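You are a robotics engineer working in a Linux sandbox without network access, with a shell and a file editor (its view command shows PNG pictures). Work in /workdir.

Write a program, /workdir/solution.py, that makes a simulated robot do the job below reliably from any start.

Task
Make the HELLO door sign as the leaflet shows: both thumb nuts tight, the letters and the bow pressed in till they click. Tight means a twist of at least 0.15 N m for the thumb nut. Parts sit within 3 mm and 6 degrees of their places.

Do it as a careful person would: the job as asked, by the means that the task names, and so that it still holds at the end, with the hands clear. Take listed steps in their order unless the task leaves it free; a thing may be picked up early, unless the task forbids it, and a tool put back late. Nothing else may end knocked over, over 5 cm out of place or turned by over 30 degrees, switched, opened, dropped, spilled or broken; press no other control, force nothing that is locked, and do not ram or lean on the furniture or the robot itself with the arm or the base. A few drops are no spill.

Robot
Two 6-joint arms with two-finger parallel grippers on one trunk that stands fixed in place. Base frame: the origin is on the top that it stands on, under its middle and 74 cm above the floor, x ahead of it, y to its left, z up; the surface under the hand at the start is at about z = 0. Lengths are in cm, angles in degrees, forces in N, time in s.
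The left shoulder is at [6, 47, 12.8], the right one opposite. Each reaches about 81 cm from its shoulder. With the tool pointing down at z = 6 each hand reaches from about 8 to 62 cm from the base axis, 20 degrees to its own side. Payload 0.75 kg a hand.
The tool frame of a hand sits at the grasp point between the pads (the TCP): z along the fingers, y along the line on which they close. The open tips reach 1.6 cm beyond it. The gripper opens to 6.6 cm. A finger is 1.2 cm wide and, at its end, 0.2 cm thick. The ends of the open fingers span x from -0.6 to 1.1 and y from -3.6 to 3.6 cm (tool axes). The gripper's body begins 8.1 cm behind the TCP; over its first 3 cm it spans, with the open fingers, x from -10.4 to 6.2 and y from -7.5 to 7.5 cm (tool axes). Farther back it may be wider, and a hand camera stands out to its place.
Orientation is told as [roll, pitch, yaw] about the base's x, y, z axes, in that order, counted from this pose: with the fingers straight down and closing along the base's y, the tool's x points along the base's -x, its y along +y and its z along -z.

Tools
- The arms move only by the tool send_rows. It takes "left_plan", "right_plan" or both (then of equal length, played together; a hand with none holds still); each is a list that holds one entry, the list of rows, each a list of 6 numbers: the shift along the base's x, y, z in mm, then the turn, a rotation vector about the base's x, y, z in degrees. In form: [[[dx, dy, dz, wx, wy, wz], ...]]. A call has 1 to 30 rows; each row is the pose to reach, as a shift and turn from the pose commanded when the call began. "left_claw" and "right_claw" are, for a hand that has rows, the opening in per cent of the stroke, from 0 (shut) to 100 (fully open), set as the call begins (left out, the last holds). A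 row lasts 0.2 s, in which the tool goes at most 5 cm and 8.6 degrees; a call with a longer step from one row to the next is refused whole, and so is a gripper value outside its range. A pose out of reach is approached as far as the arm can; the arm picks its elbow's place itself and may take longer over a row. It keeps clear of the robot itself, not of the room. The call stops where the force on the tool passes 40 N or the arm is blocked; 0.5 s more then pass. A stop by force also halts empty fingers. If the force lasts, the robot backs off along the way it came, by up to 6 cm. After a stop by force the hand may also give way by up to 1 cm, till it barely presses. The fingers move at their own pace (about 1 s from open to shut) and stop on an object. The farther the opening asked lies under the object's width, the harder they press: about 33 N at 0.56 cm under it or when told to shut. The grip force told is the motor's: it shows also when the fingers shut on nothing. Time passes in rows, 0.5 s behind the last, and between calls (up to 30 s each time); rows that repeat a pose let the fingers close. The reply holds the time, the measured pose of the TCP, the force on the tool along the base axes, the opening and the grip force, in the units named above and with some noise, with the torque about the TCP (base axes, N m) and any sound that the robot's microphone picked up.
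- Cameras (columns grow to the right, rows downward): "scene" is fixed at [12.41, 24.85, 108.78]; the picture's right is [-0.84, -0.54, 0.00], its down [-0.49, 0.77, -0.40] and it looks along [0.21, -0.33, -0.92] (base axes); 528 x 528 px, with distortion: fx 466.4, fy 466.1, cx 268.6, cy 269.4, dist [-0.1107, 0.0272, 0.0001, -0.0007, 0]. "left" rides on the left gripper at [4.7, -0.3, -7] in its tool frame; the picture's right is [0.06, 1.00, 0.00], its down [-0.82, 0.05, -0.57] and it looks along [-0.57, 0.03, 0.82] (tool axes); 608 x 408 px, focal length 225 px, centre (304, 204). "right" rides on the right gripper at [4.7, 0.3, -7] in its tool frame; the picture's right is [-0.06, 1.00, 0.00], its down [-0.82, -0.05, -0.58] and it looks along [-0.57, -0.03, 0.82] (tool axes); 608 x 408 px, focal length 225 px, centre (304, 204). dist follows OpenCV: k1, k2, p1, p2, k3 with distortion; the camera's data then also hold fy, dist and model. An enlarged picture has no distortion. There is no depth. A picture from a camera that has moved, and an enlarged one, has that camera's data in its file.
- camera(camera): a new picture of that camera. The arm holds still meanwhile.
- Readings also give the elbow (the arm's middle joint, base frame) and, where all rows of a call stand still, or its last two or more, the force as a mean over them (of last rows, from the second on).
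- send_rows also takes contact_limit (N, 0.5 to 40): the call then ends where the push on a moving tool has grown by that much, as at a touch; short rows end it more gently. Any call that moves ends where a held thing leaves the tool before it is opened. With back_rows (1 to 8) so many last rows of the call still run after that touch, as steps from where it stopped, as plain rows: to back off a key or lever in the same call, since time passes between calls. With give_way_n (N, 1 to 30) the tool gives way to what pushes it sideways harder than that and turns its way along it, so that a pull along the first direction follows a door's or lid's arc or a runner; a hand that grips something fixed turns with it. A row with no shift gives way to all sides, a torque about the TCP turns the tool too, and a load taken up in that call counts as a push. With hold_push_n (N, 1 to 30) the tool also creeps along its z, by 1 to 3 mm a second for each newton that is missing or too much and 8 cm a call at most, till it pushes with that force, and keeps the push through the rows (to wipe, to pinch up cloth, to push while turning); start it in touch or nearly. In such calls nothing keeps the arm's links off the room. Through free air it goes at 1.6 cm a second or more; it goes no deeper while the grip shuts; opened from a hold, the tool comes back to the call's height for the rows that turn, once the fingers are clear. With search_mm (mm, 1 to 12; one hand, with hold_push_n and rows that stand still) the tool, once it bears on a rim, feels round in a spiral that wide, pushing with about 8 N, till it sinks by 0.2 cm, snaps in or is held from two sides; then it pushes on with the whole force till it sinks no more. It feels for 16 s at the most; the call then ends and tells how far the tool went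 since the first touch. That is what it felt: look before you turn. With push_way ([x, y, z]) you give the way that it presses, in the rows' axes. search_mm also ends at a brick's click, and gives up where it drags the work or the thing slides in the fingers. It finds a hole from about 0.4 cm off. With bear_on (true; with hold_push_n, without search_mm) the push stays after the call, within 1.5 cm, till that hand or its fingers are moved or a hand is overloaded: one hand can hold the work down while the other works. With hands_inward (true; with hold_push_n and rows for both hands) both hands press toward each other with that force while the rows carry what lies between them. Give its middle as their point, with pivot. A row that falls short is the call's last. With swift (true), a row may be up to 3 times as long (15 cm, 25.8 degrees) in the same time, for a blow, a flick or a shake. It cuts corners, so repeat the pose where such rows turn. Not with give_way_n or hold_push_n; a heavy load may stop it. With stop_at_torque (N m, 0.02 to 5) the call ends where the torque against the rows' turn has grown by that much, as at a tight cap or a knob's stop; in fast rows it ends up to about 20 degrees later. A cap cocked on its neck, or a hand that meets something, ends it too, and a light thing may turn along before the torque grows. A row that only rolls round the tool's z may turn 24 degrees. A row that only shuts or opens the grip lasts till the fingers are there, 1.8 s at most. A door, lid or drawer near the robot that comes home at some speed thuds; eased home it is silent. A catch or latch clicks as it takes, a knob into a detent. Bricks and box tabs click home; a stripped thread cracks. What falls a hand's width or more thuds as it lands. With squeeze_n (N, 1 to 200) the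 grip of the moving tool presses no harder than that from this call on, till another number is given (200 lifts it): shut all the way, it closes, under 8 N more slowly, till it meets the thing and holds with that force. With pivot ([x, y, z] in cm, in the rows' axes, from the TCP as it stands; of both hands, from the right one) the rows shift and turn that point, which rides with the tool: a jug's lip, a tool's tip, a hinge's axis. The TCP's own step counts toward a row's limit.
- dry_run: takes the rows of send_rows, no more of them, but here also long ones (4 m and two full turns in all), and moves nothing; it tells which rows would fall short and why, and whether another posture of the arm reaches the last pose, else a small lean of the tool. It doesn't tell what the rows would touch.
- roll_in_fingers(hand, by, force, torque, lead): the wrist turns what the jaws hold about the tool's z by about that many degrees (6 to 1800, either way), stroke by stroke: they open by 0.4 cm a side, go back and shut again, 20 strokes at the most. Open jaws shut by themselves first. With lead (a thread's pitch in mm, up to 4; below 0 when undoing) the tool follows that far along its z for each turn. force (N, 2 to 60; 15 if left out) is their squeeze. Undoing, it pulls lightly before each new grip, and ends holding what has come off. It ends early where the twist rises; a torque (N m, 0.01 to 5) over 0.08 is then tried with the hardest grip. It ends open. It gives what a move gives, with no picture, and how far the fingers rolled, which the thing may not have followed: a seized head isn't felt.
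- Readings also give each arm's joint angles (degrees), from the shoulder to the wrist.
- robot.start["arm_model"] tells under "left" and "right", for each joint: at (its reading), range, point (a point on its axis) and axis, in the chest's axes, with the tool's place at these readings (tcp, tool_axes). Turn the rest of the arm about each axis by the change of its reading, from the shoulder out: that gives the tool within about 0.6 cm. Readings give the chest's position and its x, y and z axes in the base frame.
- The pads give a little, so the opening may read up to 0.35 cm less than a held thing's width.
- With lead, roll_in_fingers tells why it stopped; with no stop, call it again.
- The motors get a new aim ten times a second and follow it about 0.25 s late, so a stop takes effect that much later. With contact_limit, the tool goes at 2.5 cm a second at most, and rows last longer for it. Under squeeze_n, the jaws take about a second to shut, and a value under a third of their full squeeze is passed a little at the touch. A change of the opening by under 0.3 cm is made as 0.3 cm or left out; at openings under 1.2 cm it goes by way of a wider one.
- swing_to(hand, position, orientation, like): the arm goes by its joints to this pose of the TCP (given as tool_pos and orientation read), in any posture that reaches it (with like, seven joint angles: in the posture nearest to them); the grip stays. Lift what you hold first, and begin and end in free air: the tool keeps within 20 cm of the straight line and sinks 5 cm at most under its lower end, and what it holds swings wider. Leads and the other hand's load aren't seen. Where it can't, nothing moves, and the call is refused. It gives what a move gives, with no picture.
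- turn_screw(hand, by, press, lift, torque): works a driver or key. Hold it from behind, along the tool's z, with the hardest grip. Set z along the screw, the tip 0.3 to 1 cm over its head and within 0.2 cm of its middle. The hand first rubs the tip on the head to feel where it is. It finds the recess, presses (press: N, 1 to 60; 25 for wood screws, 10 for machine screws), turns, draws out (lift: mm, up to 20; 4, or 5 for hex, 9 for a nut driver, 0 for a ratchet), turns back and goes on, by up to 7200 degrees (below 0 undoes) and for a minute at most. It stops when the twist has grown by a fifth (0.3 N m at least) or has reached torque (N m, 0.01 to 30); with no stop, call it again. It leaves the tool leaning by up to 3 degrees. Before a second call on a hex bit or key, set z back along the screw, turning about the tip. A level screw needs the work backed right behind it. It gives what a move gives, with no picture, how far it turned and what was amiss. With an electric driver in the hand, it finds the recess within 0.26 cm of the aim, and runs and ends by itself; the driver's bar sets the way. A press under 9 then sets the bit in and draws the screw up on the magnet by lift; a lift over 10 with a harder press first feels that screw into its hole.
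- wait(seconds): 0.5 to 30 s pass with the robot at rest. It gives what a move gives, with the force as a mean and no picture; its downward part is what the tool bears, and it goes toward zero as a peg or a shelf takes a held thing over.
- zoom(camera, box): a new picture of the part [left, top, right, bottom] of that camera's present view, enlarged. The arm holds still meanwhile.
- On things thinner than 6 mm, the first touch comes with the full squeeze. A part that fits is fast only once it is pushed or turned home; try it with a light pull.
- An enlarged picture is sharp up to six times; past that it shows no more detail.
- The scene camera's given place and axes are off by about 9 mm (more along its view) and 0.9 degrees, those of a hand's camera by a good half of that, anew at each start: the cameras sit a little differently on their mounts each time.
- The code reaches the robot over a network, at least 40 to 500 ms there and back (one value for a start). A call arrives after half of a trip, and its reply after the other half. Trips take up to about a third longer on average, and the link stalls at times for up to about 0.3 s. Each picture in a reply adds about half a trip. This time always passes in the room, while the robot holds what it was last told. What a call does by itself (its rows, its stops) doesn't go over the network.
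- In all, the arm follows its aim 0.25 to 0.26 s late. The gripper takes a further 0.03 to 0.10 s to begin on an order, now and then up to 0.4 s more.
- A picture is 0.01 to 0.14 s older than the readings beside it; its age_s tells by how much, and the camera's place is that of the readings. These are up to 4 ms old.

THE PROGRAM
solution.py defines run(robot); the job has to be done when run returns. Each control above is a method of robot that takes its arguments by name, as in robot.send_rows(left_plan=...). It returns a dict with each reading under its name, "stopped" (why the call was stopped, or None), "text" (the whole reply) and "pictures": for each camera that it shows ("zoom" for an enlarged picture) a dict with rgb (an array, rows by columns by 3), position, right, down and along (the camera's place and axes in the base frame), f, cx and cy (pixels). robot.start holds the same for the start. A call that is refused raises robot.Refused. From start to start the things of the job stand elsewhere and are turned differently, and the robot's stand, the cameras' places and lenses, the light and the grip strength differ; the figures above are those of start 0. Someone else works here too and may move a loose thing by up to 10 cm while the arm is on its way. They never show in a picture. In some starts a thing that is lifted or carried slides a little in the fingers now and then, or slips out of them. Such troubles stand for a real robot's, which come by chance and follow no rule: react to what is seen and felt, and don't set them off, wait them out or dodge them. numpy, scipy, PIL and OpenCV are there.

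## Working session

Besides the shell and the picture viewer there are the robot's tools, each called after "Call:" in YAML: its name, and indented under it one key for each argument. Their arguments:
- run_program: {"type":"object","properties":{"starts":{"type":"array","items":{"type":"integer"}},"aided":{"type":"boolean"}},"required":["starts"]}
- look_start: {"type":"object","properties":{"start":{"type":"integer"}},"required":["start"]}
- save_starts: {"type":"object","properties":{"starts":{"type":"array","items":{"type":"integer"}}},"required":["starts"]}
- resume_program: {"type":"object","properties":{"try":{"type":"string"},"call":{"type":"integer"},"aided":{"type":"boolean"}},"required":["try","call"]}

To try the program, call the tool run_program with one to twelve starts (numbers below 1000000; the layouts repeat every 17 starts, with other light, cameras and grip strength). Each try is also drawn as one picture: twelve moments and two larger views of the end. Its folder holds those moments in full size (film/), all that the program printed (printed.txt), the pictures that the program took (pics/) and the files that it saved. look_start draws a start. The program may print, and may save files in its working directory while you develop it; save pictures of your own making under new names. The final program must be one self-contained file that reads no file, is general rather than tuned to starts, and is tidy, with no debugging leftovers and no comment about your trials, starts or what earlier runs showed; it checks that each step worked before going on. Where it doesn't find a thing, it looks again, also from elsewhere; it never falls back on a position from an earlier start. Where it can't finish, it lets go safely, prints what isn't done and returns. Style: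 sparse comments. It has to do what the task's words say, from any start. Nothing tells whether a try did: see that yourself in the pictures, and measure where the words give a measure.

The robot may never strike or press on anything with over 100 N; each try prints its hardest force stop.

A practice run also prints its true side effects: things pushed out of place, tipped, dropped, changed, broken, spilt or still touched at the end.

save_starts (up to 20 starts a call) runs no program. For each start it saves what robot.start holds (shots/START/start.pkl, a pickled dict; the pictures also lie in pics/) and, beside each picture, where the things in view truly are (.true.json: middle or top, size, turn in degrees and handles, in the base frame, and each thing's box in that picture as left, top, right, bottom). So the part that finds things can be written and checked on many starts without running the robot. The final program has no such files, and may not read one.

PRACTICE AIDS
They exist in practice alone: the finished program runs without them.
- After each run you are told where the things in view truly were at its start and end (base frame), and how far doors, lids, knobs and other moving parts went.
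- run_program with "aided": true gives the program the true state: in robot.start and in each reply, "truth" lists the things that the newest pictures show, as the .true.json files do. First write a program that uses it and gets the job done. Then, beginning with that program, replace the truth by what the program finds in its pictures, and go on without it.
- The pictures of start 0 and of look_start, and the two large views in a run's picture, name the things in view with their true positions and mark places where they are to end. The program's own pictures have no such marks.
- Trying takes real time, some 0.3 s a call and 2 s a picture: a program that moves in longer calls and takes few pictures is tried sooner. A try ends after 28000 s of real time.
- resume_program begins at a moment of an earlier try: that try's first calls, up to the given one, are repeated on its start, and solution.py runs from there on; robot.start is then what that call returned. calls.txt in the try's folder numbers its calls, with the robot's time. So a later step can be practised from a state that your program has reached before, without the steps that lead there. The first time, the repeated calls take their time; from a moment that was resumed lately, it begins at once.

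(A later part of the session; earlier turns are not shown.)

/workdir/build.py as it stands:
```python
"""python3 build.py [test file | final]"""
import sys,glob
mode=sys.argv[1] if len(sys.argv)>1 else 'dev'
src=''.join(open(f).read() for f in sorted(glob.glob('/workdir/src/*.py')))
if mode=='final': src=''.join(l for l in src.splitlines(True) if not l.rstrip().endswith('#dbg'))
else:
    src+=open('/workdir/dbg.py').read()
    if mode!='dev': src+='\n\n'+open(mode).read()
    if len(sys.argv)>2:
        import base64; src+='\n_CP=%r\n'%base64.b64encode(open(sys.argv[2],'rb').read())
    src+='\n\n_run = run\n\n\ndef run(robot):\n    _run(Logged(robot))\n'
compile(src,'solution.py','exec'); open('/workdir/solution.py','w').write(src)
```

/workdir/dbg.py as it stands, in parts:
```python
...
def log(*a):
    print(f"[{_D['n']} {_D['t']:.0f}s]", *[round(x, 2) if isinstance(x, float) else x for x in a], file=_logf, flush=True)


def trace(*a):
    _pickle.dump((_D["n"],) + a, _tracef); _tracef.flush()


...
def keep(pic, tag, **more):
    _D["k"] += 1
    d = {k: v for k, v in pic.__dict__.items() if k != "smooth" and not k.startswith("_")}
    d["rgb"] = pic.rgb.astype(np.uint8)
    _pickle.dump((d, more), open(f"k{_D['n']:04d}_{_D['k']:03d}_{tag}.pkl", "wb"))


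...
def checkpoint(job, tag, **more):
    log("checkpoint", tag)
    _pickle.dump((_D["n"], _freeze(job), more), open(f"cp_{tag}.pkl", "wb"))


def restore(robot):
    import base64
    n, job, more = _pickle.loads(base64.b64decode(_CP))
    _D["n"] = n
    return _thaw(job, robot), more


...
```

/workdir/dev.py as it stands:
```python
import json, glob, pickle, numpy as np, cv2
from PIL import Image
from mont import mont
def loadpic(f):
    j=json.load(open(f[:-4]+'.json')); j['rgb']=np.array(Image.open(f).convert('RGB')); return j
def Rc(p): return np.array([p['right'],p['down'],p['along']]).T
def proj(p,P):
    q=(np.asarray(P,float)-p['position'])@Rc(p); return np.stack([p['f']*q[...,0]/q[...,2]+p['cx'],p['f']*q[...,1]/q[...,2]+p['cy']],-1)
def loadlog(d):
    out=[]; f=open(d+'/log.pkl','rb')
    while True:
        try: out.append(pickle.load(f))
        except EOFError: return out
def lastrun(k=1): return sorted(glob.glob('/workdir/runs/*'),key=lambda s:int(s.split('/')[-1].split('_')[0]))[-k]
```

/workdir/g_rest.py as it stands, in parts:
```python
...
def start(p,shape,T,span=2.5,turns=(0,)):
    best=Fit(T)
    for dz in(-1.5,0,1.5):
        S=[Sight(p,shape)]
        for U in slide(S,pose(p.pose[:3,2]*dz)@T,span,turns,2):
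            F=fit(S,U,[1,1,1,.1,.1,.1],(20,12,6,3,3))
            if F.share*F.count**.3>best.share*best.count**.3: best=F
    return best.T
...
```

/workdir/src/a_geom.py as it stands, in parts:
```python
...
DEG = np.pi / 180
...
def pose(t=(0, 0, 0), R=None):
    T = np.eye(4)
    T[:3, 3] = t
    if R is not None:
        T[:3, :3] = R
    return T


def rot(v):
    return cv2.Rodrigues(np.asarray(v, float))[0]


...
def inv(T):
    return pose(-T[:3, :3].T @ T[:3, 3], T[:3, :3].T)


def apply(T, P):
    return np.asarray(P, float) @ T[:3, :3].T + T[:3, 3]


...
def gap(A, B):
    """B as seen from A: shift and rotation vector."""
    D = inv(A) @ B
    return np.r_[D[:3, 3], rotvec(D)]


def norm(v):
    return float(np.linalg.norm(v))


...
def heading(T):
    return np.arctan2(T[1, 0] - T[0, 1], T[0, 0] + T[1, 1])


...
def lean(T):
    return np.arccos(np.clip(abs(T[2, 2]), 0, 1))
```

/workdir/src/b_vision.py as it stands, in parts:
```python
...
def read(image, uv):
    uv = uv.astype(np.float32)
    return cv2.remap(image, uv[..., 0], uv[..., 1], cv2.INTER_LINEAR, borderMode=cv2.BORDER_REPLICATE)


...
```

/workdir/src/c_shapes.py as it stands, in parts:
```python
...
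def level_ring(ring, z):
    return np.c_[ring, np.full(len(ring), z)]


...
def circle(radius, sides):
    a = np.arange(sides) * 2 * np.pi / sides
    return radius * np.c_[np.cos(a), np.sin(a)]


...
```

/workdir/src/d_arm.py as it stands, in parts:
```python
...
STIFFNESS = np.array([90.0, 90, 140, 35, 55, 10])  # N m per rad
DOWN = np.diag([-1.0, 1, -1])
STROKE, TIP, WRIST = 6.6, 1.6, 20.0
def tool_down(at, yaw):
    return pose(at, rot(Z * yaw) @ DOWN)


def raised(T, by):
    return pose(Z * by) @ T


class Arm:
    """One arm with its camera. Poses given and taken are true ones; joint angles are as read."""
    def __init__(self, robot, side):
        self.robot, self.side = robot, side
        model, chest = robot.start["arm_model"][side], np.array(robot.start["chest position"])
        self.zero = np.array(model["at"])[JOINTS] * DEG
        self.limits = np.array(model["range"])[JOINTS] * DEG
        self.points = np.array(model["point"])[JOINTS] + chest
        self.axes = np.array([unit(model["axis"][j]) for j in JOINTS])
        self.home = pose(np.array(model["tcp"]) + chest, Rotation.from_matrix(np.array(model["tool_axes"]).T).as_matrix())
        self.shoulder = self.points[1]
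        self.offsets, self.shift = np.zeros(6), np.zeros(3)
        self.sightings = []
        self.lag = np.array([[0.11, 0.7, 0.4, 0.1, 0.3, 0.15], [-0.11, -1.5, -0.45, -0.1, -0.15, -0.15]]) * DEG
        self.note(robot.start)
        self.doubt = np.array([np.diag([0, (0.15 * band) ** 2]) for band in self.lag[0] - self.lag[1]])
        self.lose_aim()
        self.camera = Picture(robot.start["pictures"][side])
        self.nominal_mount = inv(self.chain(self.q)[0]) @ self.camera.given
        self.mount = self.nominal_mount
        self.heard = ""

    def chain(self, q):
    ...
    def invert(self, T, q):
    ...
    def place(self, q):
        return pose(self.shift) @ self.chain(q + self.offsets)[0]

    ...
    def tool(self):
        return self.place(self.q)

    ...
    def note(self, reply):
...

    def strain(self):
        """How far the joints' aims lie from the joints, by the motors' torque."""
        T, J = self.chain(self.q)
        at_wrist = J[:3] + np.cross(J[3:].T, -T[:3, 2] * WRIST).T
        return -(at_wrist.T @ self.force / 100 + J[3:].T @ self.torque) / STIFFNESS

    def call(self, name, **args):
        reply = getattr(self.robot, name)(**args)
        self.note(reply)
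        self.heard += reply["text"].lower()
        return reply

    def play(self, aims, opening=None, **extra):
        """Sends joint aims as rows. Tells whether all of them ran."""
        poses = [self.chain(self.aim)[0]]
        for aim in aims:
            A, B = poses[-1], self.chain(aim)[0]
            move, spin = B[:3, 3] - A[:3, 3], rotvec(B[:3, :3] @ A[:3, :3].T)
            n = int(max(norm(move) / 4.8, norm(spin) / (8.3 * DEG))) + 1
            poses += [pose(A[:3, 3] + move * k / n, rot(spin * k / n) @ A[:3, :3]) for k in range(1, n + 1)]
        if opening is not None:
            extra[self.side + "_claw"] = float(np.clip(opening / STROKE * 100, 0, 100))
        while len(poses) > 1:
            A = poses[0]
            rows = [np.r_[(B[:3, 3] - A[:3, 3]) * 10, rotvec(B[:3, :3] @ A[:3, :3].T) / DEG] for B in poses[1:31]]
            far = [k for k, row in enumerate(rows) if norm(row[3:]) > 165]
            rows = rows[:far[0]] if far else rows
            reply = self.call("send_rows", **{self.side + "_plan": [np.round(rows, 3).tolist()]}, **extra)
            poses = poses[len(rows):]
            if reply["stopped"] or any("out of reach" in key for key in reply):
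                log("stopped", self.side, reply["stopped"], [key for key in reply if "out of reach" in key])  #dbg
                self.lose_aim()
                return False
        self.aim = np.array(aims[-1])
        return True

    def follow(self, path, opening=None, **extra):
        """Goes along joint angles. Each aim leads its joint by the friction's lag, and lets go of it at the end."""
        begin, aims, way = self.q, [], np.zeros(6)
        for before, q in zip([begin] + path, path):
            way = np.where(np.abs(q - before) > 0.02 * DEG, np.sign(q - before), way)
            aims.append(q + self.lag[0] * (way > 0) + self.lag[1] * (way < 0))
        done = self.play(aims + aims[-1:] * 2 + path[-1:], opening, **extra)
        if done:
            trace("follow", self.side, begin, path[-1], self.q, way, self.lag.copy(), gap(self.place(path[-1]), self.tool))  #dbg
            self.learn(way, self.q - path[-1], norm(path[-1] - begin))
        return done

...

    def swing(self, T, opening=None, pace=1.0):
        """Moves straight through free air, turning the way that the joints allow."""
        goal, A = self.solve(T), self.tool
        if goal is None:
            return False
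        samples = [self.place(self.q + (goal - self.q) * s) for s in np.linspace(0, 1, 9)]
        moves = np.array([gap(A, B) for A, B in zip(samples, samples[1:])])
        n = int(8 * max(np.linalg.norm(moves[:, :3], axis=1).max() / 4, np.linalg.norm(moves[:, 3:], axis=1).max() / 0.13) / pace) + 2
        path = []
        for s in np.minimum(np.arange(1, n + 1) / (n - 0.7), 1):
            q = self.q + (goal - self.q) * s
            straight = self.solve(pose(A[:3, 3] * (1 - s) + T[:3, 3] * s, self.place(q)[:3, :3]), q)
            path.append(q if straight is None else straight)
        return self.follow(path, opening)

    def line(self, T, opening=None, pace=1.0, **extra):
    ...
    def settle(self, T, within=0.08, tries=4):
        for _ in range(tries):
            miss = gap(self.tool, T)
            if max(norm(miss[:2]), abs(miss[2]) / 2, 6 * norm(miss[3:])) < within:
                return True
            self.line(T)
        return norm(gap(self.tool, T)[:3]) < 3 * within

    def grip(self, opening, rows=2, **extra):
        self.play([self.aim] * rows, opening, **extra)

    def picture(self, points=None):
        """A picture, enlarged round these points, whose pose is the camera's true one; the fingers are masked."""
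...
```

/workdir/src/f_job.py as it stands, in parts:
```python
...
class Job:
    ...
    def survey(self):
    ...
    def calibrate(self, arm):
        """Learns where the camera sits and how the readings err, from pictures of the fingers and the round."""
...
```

View /workdir/v/a.png

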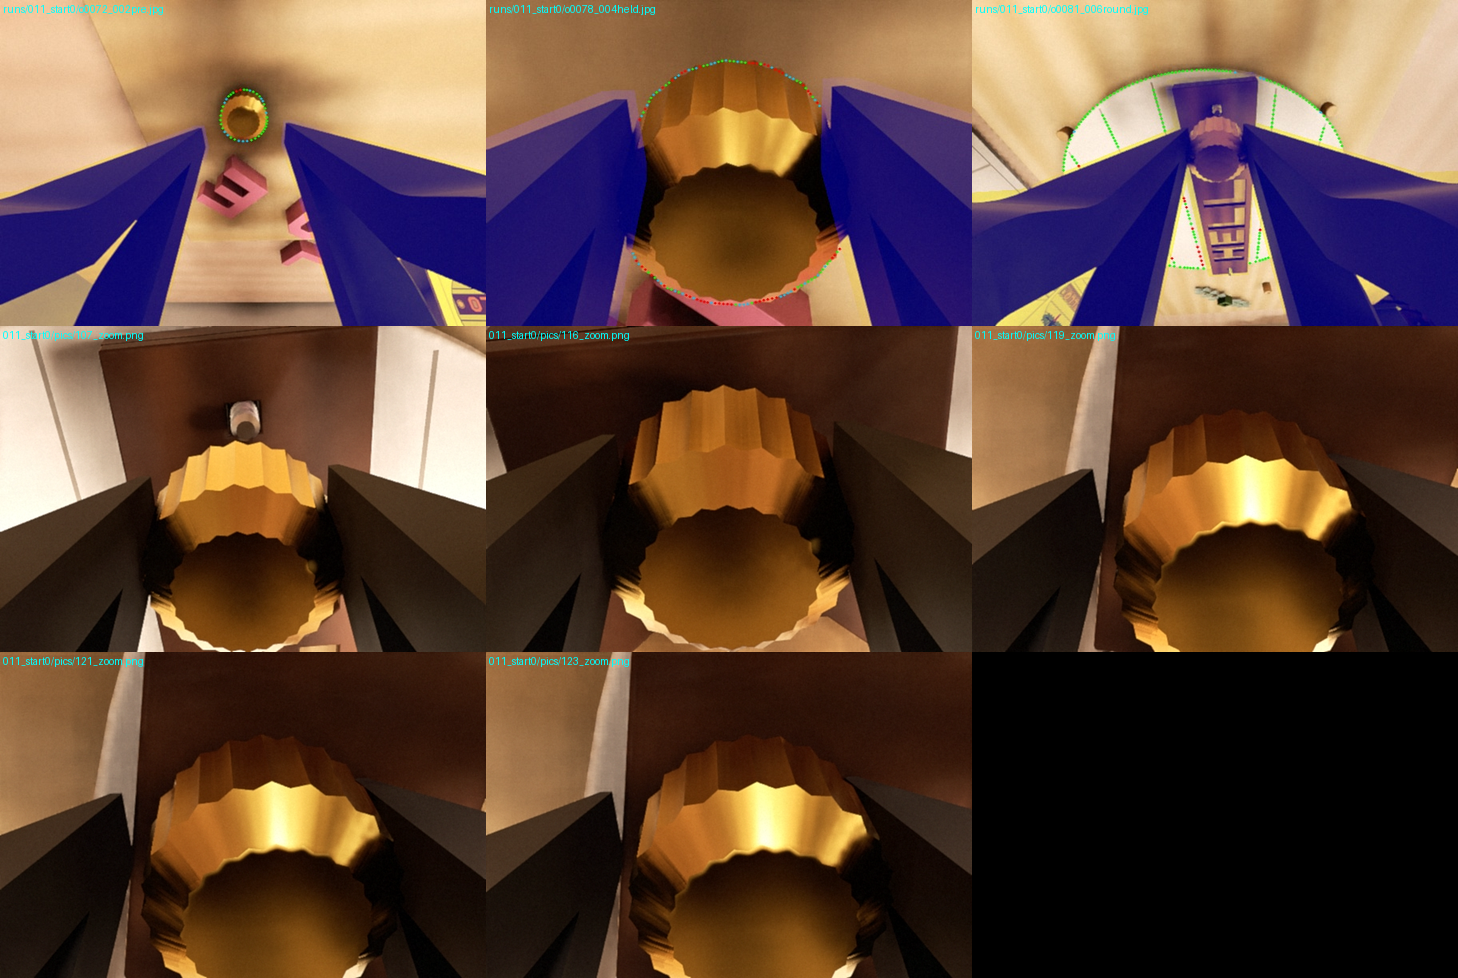

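```bash
cd /workdir
python3 - <<'E'
s=open('src/d_arm.py').read()
s=s.replace('''            n = int(max(norm(move) / 4.8, norm(spin) / (8.3 * DEG))) + 1''','''            n = int(max(norm(move) / 4.8, norm(spin) / ((25 if extra.get("swift") else 8.3) * DEG))) + 1''')
s=s.replace("    def follow(self, path, opening=None, **extra):","    def follow(self, path, opening=None, free=True, **extra):")
s=s.replace("        if done:\n            trace","        if done and free:\n            trace")
s=s.replace('''    def grip(self''','''    def roll(self, to, pace, opening=None, **extra):
        """Turns the last joint alone, by so much a row."""
        n = int(abs(to - self.aim[5]) / pace) + 1
        aims = [np.r_[self.aim[:5], angle] for angle in np.linspace(self.aim[5], to, n + 1)[1:]]
        return self.play(aims, opening, swift=bool(pace > 8.3 * DEG), **extra)

    def grip(self''')
open('src/d_arm.py','w').write(s)
E
cat > x5.py <<'E'
def run(robot):
    j,m=restore(robot); a=j.right; held,goal=m['held'],m['goal']
    pts=lambda T,r: apply(T,level_ring(circle(r,8),1))
    log('j6 axis',a.axes[5]@a.home[:3,2],a.q/DEG)
    a.settle(raised(goal@inv(held),1.2),.08)
    a.line(raised(goal@inv(held),.1),pace=.15,free=False)
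    st=lambda t: log(t,(apply(inv(goal),a.tool[:3,3])),round(lean(a.tool)/DEG,1),round(a.q[5]/DEG),'F',a.force,'tz',round(float(a.torque@a.tool[:3,2]),2),a.opening)
    st('down')
    sg=np.sign(a.axes[5]@a.home[:3,2])
    for k in range(9):
        if k<6: a.roll(sg*160*DEG,20*DEG); st('turned')
        else:
            if k==6: checkpoint(j,'near',held=held,goal=goal)
            while a.aim[5]*sg<155*DEG:
                a.roll(a.aim[5]+sg*20*DEG,4*DEG); st(' step')
                if abs(a.torque@a.tool[:3,2])>.2: break
            if abs(a.torque@a.tool[:3,2])>.2: break
        a.grip(4.0,rows=1)
        a.roll(-sg*160*DEG,24*DEG); st('back')
        a.grip(0,rows=4,squeeze_n=15); st('shut')
    a.grip(4,rows=3)
    a.line(raised(a.tool,4))
    keep(a.picture(pts(goal,4)),'end')
E
python3 build.py x5.py runs/011_start0/cp_nut.pkl
```

```text
(no output)
```

Call:
resume_program:
  try: "runs/011_start0"
  call: 80

```text
start 0: the program ran to its end; ended at 357 s after 103 calls; force stops 0; side effects: none; picture: runs/012_start0/film.png
truly, at the start (base frame, cm): sign plank middle [50.5, 20.5, 1.5], turned -90.0 degrees; leaf spray middle [37.3, 24.5, 1.7], turned -52.0 degrees; thumb nut middle [40.2, -47.6, 2.0], turned 76.0 degrees; thumb nut middle [20.9, -35.0, 2.0], turned 80.0 degrees; h-shaped letter middle [55.4, -34.4, 1.8], turned 94.0 degrees; e-shaped letter middle [46.3, -49.0, 1.8], turned -136.0 degrees; l-shaped letter middle [59.0, -41.6, 0.9], turned -36.0 degrees; l-shaped letter middle [28.0, -45.6, 1.8], turned 47.0 degrees; o-shaped letter middle [50.2, -42.2, 1.8], turned 53.0 degrees; yellow bow middle [18.3, 12.4, 1.7], turned -173.0 degrees; door round middle [38.4, -9.0, 2.5], turned -90.0 degrees; sign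 board middle [38.0, -9.0, 1.4], turned -90.0 degrees
truly, at the end (base frame, cm): sign plank middle [35.6, -6.5, 2.7], turned -95.0 degrees; leaf spray middle [37.3, 26.7, 1.7], turned -51.0 degrees; thumb nut middle [39.1, -23.3, 2.2], turned 93.0 degrees; thumb nut middle [21.6, -32.9, 2.0], turned 81.0 degrees; h-shaped letter middle [56.1, -32.0, 1.8], turned 94.0 degrees; e-shaped letter middle [47.1, -46.7, 1.8], turned -135.0 degrees; l-shaped letter middle [59.8, -41.4, 0.9], turned -33.0 degrees; l-shaped letter middle [28.8, -43.5, 1.8], turned 48.0 degrees; o-shaped letter middle [51.0, -39.8, 1.8], turned 54.0 degrees; yellow bow middle [18.3, 12.4, 1.7], turned -173.0 degrees; door round middle [38.4, -6.8, 2.5], turned -94.0 degrees; sign board middle [38.4, -6.7, 1.4], turned -89.0 degrees; door sign leaflet middle [67.9, -8.0, 13.3], turned -92.0 degrees
```

```bash
cd /workdir && d=runs/012_start0; cat $d/log.txt | cut -c1-200
```

```text
[80 150s] j6 axis 1.0 [ 38.16   8.79 103.39   3.62  66.89 -55.01]
[85 158s] down [-0.08 -0.3   2.92] 3.1 -55 F [ 3.2  2.1 15.1] tz -0.02 2.42
[87 162s] turned [-0.37 -0.16  2.94] 2.8 159 F [-4.  -6.7  8.1] tz -0.08 2.42
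[90 167s] back [-0.25  0.04  2.21] 3.7 -160 F [-7.  -5.4 -0.7] tz 0.04 4.02
[91 170s] shut [-0.22 -0.03  2.27] 3.9 -161 F [-4.15 -3.2  -0.53] tz 0.01 0.53
[92 173s]   <send_rows> stopped in row 7 (right hand): the held thing left the tool; the commanded pose is now the measured one
[92 173s] stopped right stopped in row 7 (right hand): the held thing left the tool; the commanded pose is now the measured one []
[92 173s] turned [-0.44 -0.28  1.99] 1.9 -36 F [-1.1 -0.3 -0.6] tz 0.07 0.01
[94 176s] back [-0.46 -0.13  2.25] 3.4 -160 F [-6.2 -6.1 -1.6] tz 0.05 4.02
[95 180s] shut [-0.33 -0.15  2.24] 3.5 -161 F [-4.54 -3.    1.35] tz -0.0 0.53
[98 185s] turned [-0.48 -0.25  2.11] 2.9 159 F [-4.1 -3.6  0.3] tz -0.07 0.53
[101 191s] back [-0.59 -0.14  2.11] 3.3 -160 F [-5.  -4.3 -0.6] tz -0.01 4.04
[102 195s] shut [-0.43 -0.02  2.18] 3.4 -161 F [-4.09 -2.8   0.83] tz -0.01 0.53
[103 197s]   <send_rows> stopped in row 6 (right hand): the held thing left the tool; the commanded pose is now the measured one
[103 197s] stopped right stopped in row 6 (right hand): the held thing left the tool; the commanded pose is now the measured one []
[103 197s] turned [-0.14 -0.38  1.87] 2.6 -60 F [-1.6 -1.6 -1. ] tz 0.05 0.0
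[105 200s] back [-0.32 -0.28  2.13] 4.0 -161 F [-7.1 -4.9 -0.3] tz -0.04 4.0
[106 203s] shut [-0.19 -0.37  2.18] 4.2 -161 F [-4.17 -3.81  0.3 ] tz 0.01 0.01
[109 209s] turned [-0.12 -0.22  2.22] 3.7 159 F [-5.6 -3.6 -0.2] tz -0.02 0.01
[112 215s] back [-0.26 -0.26  1.87] 4.0 -160 F [-5.8 -4.2 -3.1] tz 0.02 4.0
[113 218s] shut [-0.14 -0.27  2.03] 4.2 -161 F [-4.46 -3.65 -0.92] tz 0.03 0.04
[116 224s] turned [-0.18 -0.23  2.14] 3.9 158 F [-5.6 -4.  -0.5] tz -0.0 0.04
[119 229s] back [-0.4  -0.46  1.87] 4.0 -161 F [-1.8 -4.4  0.1] tz 0.05 4.02
[120 233s] shut [-0.19 -0.35  1.92] 4.0 -161 F [-3.99 -3.84 -1.57] tz 0.01 0.07
[120 233s] checkpoint near
[121 235s]  step [-0.11 -0.39  1.88] 4.0 -141 F [4.8 3.9 0.8] tz 0.04 0.07
[122 237s]  step [-0.03 -0.38  1.82] 4.0 -122 F [5.  4.9 0. ] tz -0.02 0.07
[123 239s]  step [-0.03 -0.4   1.69] 3.6 -101 F [6.  4.5 0.5] tz -0.01 0.07
[124 241s]  step [-0.13 -0.32  1.48] 3.2 -81 F [ 6.1  4.4 -0.9] tz -0.06 0.07
[125 243s]  step [-0.17 -0.33  1.47] 2.6 -60 F [ 4.6  3.4 -1.1] tz -0.03 0.07
[126 245s]  step [-0.14 -0.3   1.49] 2.4 -40 F [ 1.9  0.9 -2.6] tz -0.03 0.07
[127 247s]  step [-0.19 -0.35  1.48] 1.9 -20 F [ 1.7  0.9 -1.3] tz -0.05 0.07
[128 248s]  step [-0.27 -0.21  1.52] 1.8 1 F [-2.7 -2.3 -2.7] tz 0.01 0.07
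[129 250s]  step [-0.28 -0.18  1.62] 1.9 22 F [-1.4 -1.6 -1.9] tz 0.01 0.07
[130 252s]  step [-0.25 -0.26  1.81] 2.1 41 F [-5.1 -4.4 -0.7] tz 0.01 0.07
[131 254s]  step [-0.24 -0.18  1.92] 2.5 61 F [-2.8 -1.6 -1. ] tz 0.02 0.07
[132 256s]  step [-0.28 -0.21  2.05] 2.7 81 F [-3.7 -2.9  0.1] tz -0.03 0.07
[133 258s]  step [-0.14 -0.24  2.13] 3.0 101 F [-6.  -4.1  1.4] tz 0.04 0.07
[134 260s]  step [-0.08 -0.23  2.14] 3.3 120 F [-3.2 -1.6 -0.5] tz -0.03 0.07
[135 262s]  step [-0.1  -0.23  2.17] 3.7 140 F [-4.5 -2.5  0.1] tz 0.01 0.07
[136 264s]  step [-0.09 -0.31  2.17] 3.9 159 F [0.7 0.  2.1] tz 0.01 0.07
[139 270s] back [-0.24 -0.23  2.03] 4.1 -161 F [-7.2 -4.6 -1.4] tz -0.01 3.98
[140 273s] shut [-0.16 -0.26  2.09] 4.2 -161 F [-3.84 -3.01 -0.54] tz -0.02 0.0
[141 275s]  step [-0.07 -0.38  2.06] 4.0 -142 F [1.7 1.  0.9] tz -0.01 0.0
[142 277s]  step [-0.14 -0.42  1.82] 3.7 -121 F [4.7 3.4 1.8] tz 0.02 0.0
[143 279s]  step [-0.12 -0.39  1.78] 3.4 -101 F [ 1.1  0.5 -1.2] tz 0.02 0.0
[144 281s]  step [-0.18 -0.33  1.61] 3.0 -81 F [-0.9 -0.5 -2.2] tz 0.02 0.0
[145 282s]  step [-0.11 -0.36  1.58] 2.8 -60 F [4.4 2.9 0. ] tz 0.02 0.0
[146 284s]  step [-0.15 -0.3   1.56] 2.2 -40 F [ 4.   3.1 -2.3] tz 0.01 0.0
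[147 286s]  step [-0.28 -0.28  1.55] 1.9 -19 F [-0.8 -1.5 -1. ] tz -0.03 0.0
[148 288s]  step [-0.33 -0.28  1.69] 1.7 1 F [-1.6 -1.6 -1. ] tz -0.03 0.0
[149 290s]  step [-0.32 -0.25  1.81] 1.8 21 F [-5.3 -3.6 -2.1] tz 0.0 0.0
[150 292s]  step [-0.31 -0.29  1.86] 1.8 41 F [-5.2 -4.5 -1.7] tz 0.01 0.0
[151 294s]  step [-0.17 -0.35  2.13] 2.2 61 F [-7.2 -6.  -0.3] tz 0.01 0.0
[152 296s]  step [-0.13 -0.33  2.14] 2.4 81 F [-2.1 -2.  -1.4] tz -0.02 0.0
[153 298s]  step [-0.15 -0.28  2.15] 2.8 101 F [-5.3 -3.9 -0.4] tz 0.02 0.0
[154 300s]  step [-0.14 -0.28  2.16] 3.4 120 F [-6.4 -4.1 -0.5] tz -0.04 0.0
[155 302s]  step [-0.06 -0.24  2.19] 3.7 140 F [-4.2 -1.6  0.5] tz -0.0 0.0
[156 304s]  step [-0.12 -0.32  2.18] 4.1 159 F [-0.8 -1.3  0.9] tz 0.0 0.0
[159 310s] back [-0.09 -0.24  2.04] 4.0 -160 F [-5.  -5.1 -1.4] tz 0.04 3.98
[160 313s] shut [ 0.04 -0.22  2.16] 4.1 -161 F [-3.39 -2.82  0.35] tz 0.03 0.0
[161 315s]  step [ 0.15 -0.37  2.12] 3.9 -141 F [2.4 2.8 1.6] tz -0.02 0.0
[162 317s]  step [ 0.1  -0.42  1.98] 3.5 -121 F [3.8 3.7 1.7] tz 0.02 0.0
[163 319s]  step [-0.05 -0.52  1.87] 3.3 -101 F [4.7 3.2 0.8] tz 0.0 0.0
[164 321s]  step [-0.1  -0.4   1.64] 3.1 -81 F [6.1 3.8 0.3] tz 0.01 0.0
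[165 323s]  step [-0.17 -0.29  1.56] 2.6 -60 F [ 4.   2.3 -1.6] tz -0.0 0.0
[166 325s]  step [-0.18 -0.31  1.56] 2.2 -40 F [3.1 2.5 0.1] tz -0.02 0.0
[167 327s]  step [-0.17 -0.3   1.64] 1.9 -19 F [ 1.4  1.1 -0.7] tz -0.05 0.0
[168 329s]  step [-0.28 -0.22  1.65] 1.8 1 F [-3.6 -2.8 -1.9] tz -0.03 0.0
[169 331s]  step [-0.24 -0.19  1.82] 1.8 22 F [-2.7 -2.4 -1.2] tz 0.0 0.0
[170 333s]  step [-0.23 -0.22  1.85] 1.8 42 F [-5.8 -4.6 -1.4] tz -0.01 0.0
[171 335s]  step [-0.14 -0.25  2.14] 2.2 61 F [-6.2 -5.4 -0.5] tz -0.0 0.0
[172 336s]  step [-0.17 -0.26  2.17] 2.4 81 F [-6.5 -5.7 -1.4] tz 0.05 0.0
[173 338s]  step [-0.14 -0.27  2.2 ] 3.0 101 F [-6.  -5.  -0.5] tz -0.02 0.0
[174 340s]  step [-0.03 -0.27  2.2 ] 3.2 120 F [-6.7 -4.5 -0.8] tz -0.01 0.0
[175 342s]  step [-0.04 -0.31  2.21] 3.6 140 F [-3.7 -2.7 -0.4] tz -0.04 0.0
[176 344s]  step [-0.01 -0.31  2.23] 3.9 160 F [2.3 0.2 3.9] tz -0.03 0.0
[179 350s] back [-0.28 -0.29  1.73] 4.1 -160 F [-4.2 -3.7 -1.5] tz 0.0 4.0
[180 353s] shut [-0.12 -0.29  1.93] 4.3 -161 F [-4.51 -3.66 -0.92] tz -0.03 0.0
```

```bash
cd /workdir && cat > an4.py <<'E'
from devv import *
log=trace=lambda *a:None
class R_: pass
def mkarm(d,side):
    n=int(d.split('start')[1]); r=R_(); r.start=pickle.load(open(f'shots/{n}/start.pkl','rb')); return Arm(r,side)
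def calls(ds,side):
    L=[]
    for d,upto in ds:
        l=loadlog(d); L+=l[1:] if L else l
        if upto: L=L[:upto+1]
    a=mkarm(ds[0][0],side); a.note(L[0][2]); T=a.chain(a.q)[0]; yaw=round(heading(T@pose(R=DOWN))/DEG)
    C=tool_down(T[:3,3]+Z*.8,0); out=[]; q0=a.q
    for name,kw,r in L[1:]:
        if name!='send_rows' or side+'_plan' not in kw: continue
        rows=np.array(kw[side+'_plan'][0]); P=[pose(C[:3,3]+w[:3]/10,rot(w[3:]*DEG)@C[:3,:3]) for w in rows]
        q0=a.q; a.note(r); C=P[-1]
        if r['stopped']: break
        if len(rows)>3 and np.allclose(rows[-2],rows[-3]) and not np.allclose(rows[-1],rows[-2]):
            lead,rel=a.invert(P[-2],a.q),a.invert(P[-1],a.q)
            out.append(dict(lead=lead,way=np.sign(lead-rel)*(np.abs(lead-rel)>.03*DEG),q=a.q,q0=q0,open=a.opening))
    return a,out
if __name__=='__main__':
    print([ (n,pickle.load(open(f'shots/{n}/start.pkl','rb'))['right_orientation']) for n in range(0,17,2)])
    sets=[[(d,0)] for d in sorted(glob.glob('runs/008*'))]+[[('runs/009_start0',50),('runs/010_start0',59)]]
    for ds in sets:
        a,out=calls(ds,'right'); A=[];b=[];W=[];jj=[]
        for o in out:
            T,J=a.chain(o['q']); Ji=np.linalg.inv(J); M=np.c_[Ji[:,:3],Ji[:,3:]@T[:3,:3]]
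            N=Ji@np.diag(np.r_[[.05]*3,[.15*DEG]*3]**2)@Ji.T+np.eye(6)*(.05*DEG)**2
            use=(o['way']!=0)&(np.abs(o['q']-o['q0'])>.15*DEG)
            H=np.c_[M,-np.eye(6),-np.diag(o['way'])][use]; w=np.linalg.inv(np.linalg.cholesky(N[use][:,use]))
            A.append(w@H); b.append(w@(o['q']-o['lead'])[use]); W.append((H,(o['q']-o['lead'])[use],np.flatnonzero(use)))
        pr=np.diag(1/np.r_[.3,.3,.5,[1*DEG]*3,np.array([.05,1,.5,.1,.3,.05])*DEG,[2*DEG]*6])
        x=np.linalg.lstsq(np.vstack(A+[pr]),np.r_[np.concatenate(b),np.zeros(18)],rcond=None)[0]
        res=[[] for _ in range(6)]
        for H,y,u in W:
            for k,e in zip(u,y-H@x): res[k].append(e/DEG)
        print(ds[0][0][-8:],len(out),'dp',x[:3].round(2),'E',(x[3:6]/DEG).round(2),'g',(x[6:12]/DEG).round(2),'f',(x[12:]/DEG).round(2),'res',np.array([np.std(r) for r in res]).round(2),'chi',np.std(np.concatenate(b)-np.vstack(A)@x).round(2))
E
python3 an4.py; grep -h -o "stopped in[^\"]*" -r runs/00[2-6]*/printed.txt | sort | uniq -c | head -5
```

```text
[(0, [-0.2, 0.5, 0.1]), (2, [0.1, 0.2, 0.1]), (4, [-0.1, 0.4, 0.0]), (6, [-0.2, 0.4, 0.0]), (8, [-0.2, 0.5, 0.0]), (10, [-0.3, 0.3, 0.1]), (12, [0.1, 0.4, -0.1]), (14, [-0.4, 0.3, 0.1]), (16, [-0.2, 0.4, 0.0])]
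_start10 28 dp [-0.41 -0.06 -0.35] E [-0.1  -0.37 -0.3 ] g [ 0.16 -1.77  0.14  0.01 -0.12  0.  ] f [0.16 1.09 0.41 0.22 0.14 0.09] res [0.21 0.39 0.3  0.15 0.25 0.15] chi 2.01
_start12 28 dp [-0.3   0.07 -0.39] E [-0.02 -0.4  -0.06] g [ 0.16 -1.72  0.06  0.01 -0.09  0.  ] f [0.09 1.16 0.47 0.14 0.19 0.13] res [0.13 0.33 0.32 0.06 0.23 0.15] chi 1.69
_start15 28 dp [-0.32  0.02 -0.48] E [-0.38 -0.29 -0.25] g [ 0.14 -1.51  0.23 -0.04 -0.35  0.  ] f [0.12 0.97 0.35 0.05 0.15 0.22] res [0.15 0.24 0.28 0.1  0.2  0.13] chi 1.41
8_start2 28 dp [-0.28  0.02 -0.3 ] E [-0.12 -0.45 -0.3 ] g [ 0.16 -1.7  -0.08  0.03  0.11  0.  ] f [0.09 1.17 0.42 0.12 0.27 0.14] res [0.1  0.38 0.34 0.08 0.27 0.18] chi 1.94
8_start4 28 dp [-0.28 -0.02 -0.39] E [-0.1  -0.29 -0.17] g [ 0.15 -1.69  0.08 -0.02 -0.07  0.  ] f [0.16 1.01 0.34 0.21 0.14 0.12] res [0.18 0.31 0.21 0.11 0.17 0.2 ] chi 1.63
8_start6 27 dp [-0.32  0.   -0.27] E [-0.03 -0.32 -0.18] g [ 0.11 -1.52 -0.16  0.03 -0.02  0.  ] f [0.09 1.06 0.38 0.16 0.16 0.12] res [0.16 0.47 0.42 0.05 0.23 0.18] chi 1.89
8_start7 28 dp [-0.25  0.   -0.79] E [ 0.03 -0.25 -0.18] g [ 0.14 -1.46  0.33 -0.02 -0.58  0.  ] f [0.11 1.14 0.56 0.1  0.1  0.15] res [0.13 0.31 0.28 0.08 0.17 0.14] chi 1.48
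9_start0 16 dp [-0.15 -0.03 -0.34] E [-0.09 -0.51 -0.07] g [-0.   -1.37 -0.19  0.1  -0.16  0.  ] f [0.16 1.02 0.54 0.07 0.25 0.14] res [0.11 0.28 0.25 0.08 0.23 0.18] chi 1.44
```

```bash
cd /workdir && cat > an5.py <<'E'
from an4 import *
sets=[[(d,0)] for d in sorted(glob.glob('runs/00[78]*'))]+[[('runs/009_start0',50),('runs/010_start0',59)]]
data=[calls(ds,'right') for ds in sets]
def grav(a,q):
    T,J=a.chain(q); R,t=np.eye(3),np.zeros(3); pts=[]
    for j in range(6):
        p=R@a.points[j]+t; pts.append(p); R=R@rot(a.axes[j]*(q[j]-a.zero[j])); t=p-R@a.points[j]
    ax=J[3:].T
    def tq(p,n): return np.array([ax[j]@np.cross(p-pts[j],-Z) if j<n else 0 for j in range(6)])/100/STIFFNESS
    W=apply(T,-Z*20)
    return np.array([tq(pts[2],2),tq(W,3),tq(apply(T,-Z*8),6),(tq(apply(T,X*10),6)-tq(T[:3,3],6))]).T
def run(mode,npos=.05,nrot=.15,nj=.05):
    allres=[[] for _ in range(6)]; xs=[]; ll=0; cart=[]
    for a,out in data:
        A=[];b=[];W=[]
        for o in out:
            T,J=a.chain(o['q']); Ji=np.linalg.inv(J); M=np.c_[Ji[:,:3],Ji[:,3:]@T[:3,:3]]
            N=Ji@np.diag(np.r_[[npos]*3,[nrot*DEG]*3]**2)@Ji.T+np.eye(6)*(nj*DEG)**2
            use=(o['way']!=0)&(np.abs(o['q']-o['q0'])>.15*DEG)
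            if not use.any(): continue
            G=grav(a,o['q']); far=np.minimum(np.abs(o['q']-o['q0'])/(10*DEG),1)
            H=np.c_[M,np.eye(6),-np.diag(o['way']),G,-np.diag(o['way']*far),-np.diag(o['way']*np.abs(G[:,2])*10/DEG)[:,1:3]][use]; L=np.linalg.cholesky(N[use][:,use]); w=np.linalg.inv(L); ll+=np.log(np.diag(L)).sum()
            A.append(w@H); b.append(w@(o['q']-o['lead'])[use]); W.append((H,(o['q']-o['lead'])[use],np.flatnonzero(use),J))
        pr=np.diag(1/np.r_[.3,.3,.5,[.5*DEG]*3,np.array([.05,1,.5,.1,.3,.05])*DEG*(1 if 'c' in mode else 1e-3),[2*DEG]*6,[5 if 'g' in mode else 1e-5]*4,[.5*DEG if 'v' in mode else 1e-7]*6,[.2*DEG if 'l' in mode else 1e-7]*2])
        x=np.linalg.lstsq(np.vstack(A+[pr]),np.r_[np.concatenate(b),np.zeros(len(pr))],rcond=None)[0]; xs.append(x)
        ll+=.5*((np.concatenate(b)-np.vstack(A)@x)**2).sum()
        for H,y,u,J in W:
            for k,e in zip(u,y-H@x): allres[k].append(e/DEG)
            if len(u)==6: cart.append(J@(y-H@x))
    xs=np.array(xs); sc=np.r_[[1]*3,[DEG]*15,[1]*4,[DEG]*8]
    print(mode,npos,nrot,nj,'nll',round(ll),'res',np.array([np.std(r) for r in allres]).round(2),'cart',(np.std(cart,0)/sc[:6]).round(2))
    return xs/sc
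for m in ('c','g','cg','cgv','cgvl'): x=run(m)
for m in ('g','gv'):
    x=run(m); print(x.mean(0).round(2),'\n',x.std(0).round(2))
for p in ((.1,.15,.05),(.05,.15,.1),(.02,.05,.15),(.08,.1,.1),(.08,.15,.1),(.1,.2,.05)): run('cgv',*p)
E
python3 an5.py
```

```text
c 0.05 0.15 0.05 nll -3786 res [0.15 0.34 0.3  0.1  0.22 0.17] cart [0.08 0.09 0.17 0.19 0.36 0.14]
g 0.05 0.15 0.05 nll -4320 res [0.11 0.22 0.27 0.09 0.18 0.15] cart [0.08 0.05 0.17 0.18 0.17 0.14]
cg 0.05 0.15 0.05 nll -4358 res [0.09 0.21 0.25 0.08 0.18 0.14] cart [0.08 0.05 0.17 0.17 0.16 0.14]
cgv 0.05 0.15 0.05 nll -4398 res [0.09 0.21 0.25 0.08 0.18 0.14] cart [0.07 0.05 0.17 0.17 0.16 0.13]
cgvl 0.05 0.15 0.05 nll -4483 res [0.09 0.2  0.25 0.08 0.18 0.14] cart [0.07 0.05 0.17 0.17 0.15 0.13]
g 0.05 0.15 0.05 nll -4320 res [0.11 0.22 0.27 0.09 0.18 0.15] cart [0.08 0.05 0.17 0.18 0.17 0.14]
[-0.07 -0.02 -0.47 -0.16 -0.36 -0.04  0.   -0.    0.   -0.    0.   -0.    0.11  1.09  0.39  0.07  0.17  0.14  2.62  2.04  1.05 -0.37  0.   -0.    0.   -0.    0.    0.    0.    0.  ] 
 [0.04 0.06 0.08 0.13 0.08 0.08 0.   0.   0.   0.   0.   0.   0.04 0.13 0.11 0.06 0.07 0.04 2.03 2.13 1.95 0.29 0.   0.   0.   0.   0.   0.   0.   0.  ]
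gv 0.05 0.15 0.05 nll -4360 res [0.1  0.22 0.27 0.09 0.18 0.15] cart [0.08 0.05 0.17 0.18 0.16 0.13]
[-0.07 -0.01 -0.47 -0.16 -0.37 -0.05  0.    0.    0.    0.   -0.   -0.    0.1   1.11  0.37  0.04  0.17  0.12  2.44  1.76  1.37 -0.55  0.04 -0.05  0.04 -0.02  0.01  0.05  0.    0.  ] 
 [0.05 0.05 0.08 0.12 0.06 0.07 0.   0.   0.   0.   0.   0.   0.06 0.14 0.13 0.09 0.11 0.06 2.01 2.11 1.92 0.63 0.1  0.13 0.1  0.13 0.11 0.03 0.   0.  ]
cgv 0.1 0.15 0.05 nll -4447 res [0.1  0.21 0.27 0.07 0.17 0.14] cart [0.08 0.06 0.17 0.16 0.14 0.12]
cgv 0.05 0.15 0.1 nll -4463 res [0.09 0.21 0.25 0.07 0.17 0.14] cart [0.07 0.05 0.17 0.17 0.16 0.13]
cgv 0.02 0.05 0.15 nll -4479 res [0.09 0.2  0.22 0.07 0.16 0.14] cart [0.07 0.06 0.16 0.16 0.15 0.13]
cgv 0.08 0.1 0.1 nll -4498 res [0.09 0.21 0.26 0.07 0.17 0.14] cart [0.08 0.06 0.17 0.16 0.14 0.12]
cgv 0.08 0.15 0.1 nll -4440 res [0.09 0.21 0.25 0.07 0.17 0.14] cart [0.07 0.06 0.17 0.17 0.15 0.12]
cgv 0.1 0.2 0.05 nll -4381 res [0.09 0.21 0.27 0.08 0.18 0.14] cart [0.08 0.06 0.17 0.17 0.15 0.13]
```

```bash
cd /workdir
cp src/d_arm.py v/d_arm_old.py
python3 - <<'E'
s=open('src/d_arm.py').read()
a=s.index("        self.lag = np.array"); b=s.index("        self.camera = ")
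s=s[:a]+'''        self.note(robot.start)
        # the joints' friction bands, the weights (N) of hand and elbow that make them sag, and what sag is left
        self.habits = np.r_[np.array([0.11, 1.1, 0.4, 0.07, 0.17, 0.14]) * DEG, 3, 2.6, np.zeros(6)]
        self.doubt = np.diag(np.r_[[0.15] * 3, [0.35 * DEG] * 3, 0.2 * self.habits[:6], 1, 2, STRAY] ** 2)
        self.aim = self.q - self.sag(self.q)
'''+s[b:]
s=s.replace('''DOWN = np.diag''','''STRAY = np.array([0.04, 0.12, 0.12, 0.04, 0.1, 0.05]) * DEG
DOWN = np.diag''')
a=s.index("    def strain("); b=s.index("    def call(")
s=s[:a]+'''    def give(self, q):
        """How far the joints give to a newton of weight at the hand and at the elbow."""
        T, J = self.chain(q)
        lever = J[2] + np.cross(J[3:].T, -T[:3, 2] * 14)[:, 2]
        return -np.c_[lever, np.eye(6)[1] * (lever[1] - lever[2])] / (100 * STIFFNESS[:, None])

    def sag(self, q):
        return self.give(q) @ self.habits[6:8] + self.habits[8:]

'''+s[b:]
a=s.index("    def follow("); b=s.index("    def swing(")
s=s[:a]+'''    def follow(self, path, opening=None, free=True, **extra):
        """Goes along joint angles. Each aim leads its joint by the friction's lag, and lets go of it at the end."""
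        begin, aims, way = self.q, [], np.zeros(6)
        kept = np.exp(-norm(path[-1] - begin) / 0.3)
        self.habits[8:] *= kept
        self.doubt[14:] *= kept
        self.doubt[:, 14:] *= kept
        self.doubt[14:, 14:] += np.diag(STRAY ** 2 * (1.03 - kept ** 2))
        for before, q in zip([begin] + path, path):
            way = np.where(np.abs(q - before) > 0.02 * DEG, np.sign(q - before), way)
            aims.append(q - self.sag(q) + way * self.habits[:6])
        done = self.play(aims + aims[-1:] * 2 + [path[-1] - self.sag(path[-1])], opening, **extra)
        if done and free:
            trace("follow", self.side, begin, path[-1], self.q, way, self.habits.copy(), gap(self.place(path[-1]), self.tool))  #dbg
            self.learn(way, self.q - path[-1])
        return done

    def learn(self, way, beyond):
        """Shares the joints' misses out among the aim, as we reckon it, the friction and the sag."""
        T, J = self.chain(self.aim)
        M = np.linalg.inv(J)
        M[:, 3:] = M[:, 3:] @ T[:3, :3]
        moved = way != 0
        H = np.c_[M, -np.diag(way), self.give(self.q), np.eye(6)][moved]
        noise = M @ np.diag(np.r_[[0.06] * 3, [0.1 * DEG] * 3] ** 2) @ M.T + np.eye(6) * (0.1 * DEG) ** 2
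        gain = self.doubt @ H.T @ np.linalg.inv(H @ self.doubt @ H.T + noise[moved][:, moved])
        change = gain @ beyond[moved]
        self.doubt -= gain @ H @ self.doubt
        self.aim = self.aim + M @ change[:6]
        self.habits += change[6:]
        self.habits[:6] = np.maximum(self.habits[:6], 0)
        trace("learn", self.side, change[:6])  #dbg

    def lose_aim(self):
        """A stop sets the aim to where the arm is."""
        self.aim = self.q.copy()
        self.doubt[:6, :6] += np.diag(np.r_[[0.3] * 3, [0.3 * DEG] * 3] ** 2)

'''+s[b:]
open('src/d_arm.py','w').write(s)
E
cat > x6.py <<'E'
def run(robot):
    j=Job(robot); j.survey()
    j.calibrate(j.right)
    rng=np.random.default_rng(1); a=j.right
    def still(tag,T):
        q=a.q; t=a.tool; a.call('wait',seconds=8); trace(tag,a.q-q,gap(t,a.tool))
    for k in range(8):
        T=tool_down((rng.choice([35.5,46]),rng.uniform(-20,0),9),rng.choice([-1,1])*np.pi/2); a.swing(T)
        for i in range(2): a.line(T)
        still('creep',T)
        for i in range(2):
            t=a.tool; a.line(raised(t,-.4),pace=.1); trace('line',gap(raised(t,-.4),a.tool))
            a.line(T); a.line(T)
            t=a.tool; q=a.q+np.eye(6)[1]*.45*DEG; a.follow([(a.q+q)/2,q]); trace('j2',gap(a.place(q),a.tool))
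            a.line(T); a.line(T)
        if k in (3,7):
            t=a.tool
            for d in (-160,-80,0,80,160):
                a.roll(d*DEG,20*DEG); log('roll',a.tool[:3,3]-t[:3,3],round(lean(a.tool)/DEG,2))
        if k==5:
            a.line(raised(T,2),contact_limit=.5); log('stop'); trace('stop')
    log(a.habits[:6]/DEG,a.habits[6:8])
E
python3 build.py x6.py
```

```text
(no output)
```

Call:
run_program:
  starts: [0,2]

```text
start 0: the program ran to its end; ended at 309 s after 143 calls; force stops 0; side effects: none; picture: runs/013_start0/film.png
truly, at the start (base frame, cm): sign plank middle [50.5, 20.5, 1.5], turned -90.0 degrees; leaf spray middle [37.3, 24.5, 1.7], turned -52.0 degrees; thumb nut middle [40.2, -47.6, 2.0], turned 76.0 degrees; thumb nut middle [20.9, -35.0, 2.0], turned 80.0 degrees; h-shaped letter middle [55.4, -34.4, 1.8], turned 94.0 degrees; e-shaped letter middle [46.3, -49.0, 1.8], turned -136.0 degrees; l-shaped letter middle [59.0, -41.6, 0.9], turned -36.0 degrees; l-shaped letter middle [28.0, -45.6, 1.8], turned 47.0 degrees; o-shaped letter middle [50.2, -42.2, 1.8], turned 53.0 degrees; yellow bow middle [18.3, 12.4, 1.7], turned -173.0 degrees; door round middle [38.4, -9.0, 2.5], turned -90.0 degrees; sign board middle [38.0, -9.0, 1.4], turned -90.0 degrees
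truly, at the end (base frame, cm): sign plank middle [50.5, 20.5, 1.5], turned -90.0 degrees; leaf spray middle [37.3, 24.5, 1.7], turned -52.0 degrees; thumb nut middle [40.2, -47.6, 2.0], turned 76.0 degrees; thumb nut middle [20.9, -35.0, 2.0], turned 80.0 degrees; h-shaped letter middle [55.4, -34.4, 1.8], turned 94.0 degrees; e-shaped letter middle [46.3, -49.0, 1.8], turned -136.0 degrees; l-shaped letter middle [59.0, -41.6, 0.9], turned -36.0 degrees; l-shaped letter middle [28.0, -45.6, 1.8], turned 47.0 degrees; o-shaped letter middle [50.2, -42.2, 1.8], turned 53.0 degrees; yellow bow middle [18.3, 12.4, 1.7], turned -173.0 degrees; door round middle [38.4, -9.0, 2.5], turned -90.0 degrees; sign board middle [38.0, -9.0, 1.4], turned -90.0 degrees; door sign leaflet middle [67.9, -8.0, 13.3], turned -92.0 degrees

start 2: the program ran to its end; ended at 290 s after 143 calls; force stops 0; side effects: none; picture: runs/013_start2/film.png
truly, at the start (base frame, cm): sign plank middle [50.5, 20.5, 1.5], turned -90.0 degrees; leaf spray middle [39.5, 21.0, 1.7], turned -86.0 degrees; thumb nut middle [36.0, -34.4, 2.0], turned -151.0 degrees; thumb nut middle [32.8, -42.9, 2.0], turned 10.0 degrees; h-shaped letter middle [28.2, -49.3, 1.8], turned -95.0 degrees; e-shaped letter middle [37.3, -27.8, 1.8], turned 97.0 degrees; l-shaped letter middle [50.7, -51.9, 1.8], turned -113.0 degrees; l-shaped letter middle [18.1, -42.1, 0.9], turned -168.0 degrees; o-shaped letter middle [42.0, -41.6, 1.8], turned 52.0 degrees; yellow bow middle [24.7, 22.6, 2.2], turned 178.0 degrees
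truly, at the end (base frame, cm): sign plank middle [50.5, 20.5, 1.5], turned -90.0 degrees; leaf spray middle [39.5, 21.0, 1.7], turned -86.0 degrees; thumb nut middle [36.0, -34.4, 2.0], turned -151.0 degrees; thumb nut middle [32.8, -42.9, 2.0], turned 10.0 degrees; h-shaped letter middle [28.2, -49.3, 1.8], turned -95.0 degrees; e-shaped letter middle [37.3, -27.8, 1.8], turned 97.0 degrees; l-shaped letter middle [50.7, -51.9, 1.8], turned -113.0 degrees; l-shaped letter middle [18.1, -42.1, 0.9], turned -168.0 degrees; o-shaped letter middle [42.0, -41.6, 1.8], turned 52.0 degrees; yellow bow middle [24.7, 22.6, 2.2], turned 178.0 degrees; door round middle [38.4, -9.0, 2.5], turned -90.0 degrees; sign board middle [38.0, -9.0, 1.4], turned -90.0 degrees; door sign leaflet middle [67.5, -17.4, 13.3], turned -88.0 degrees
```

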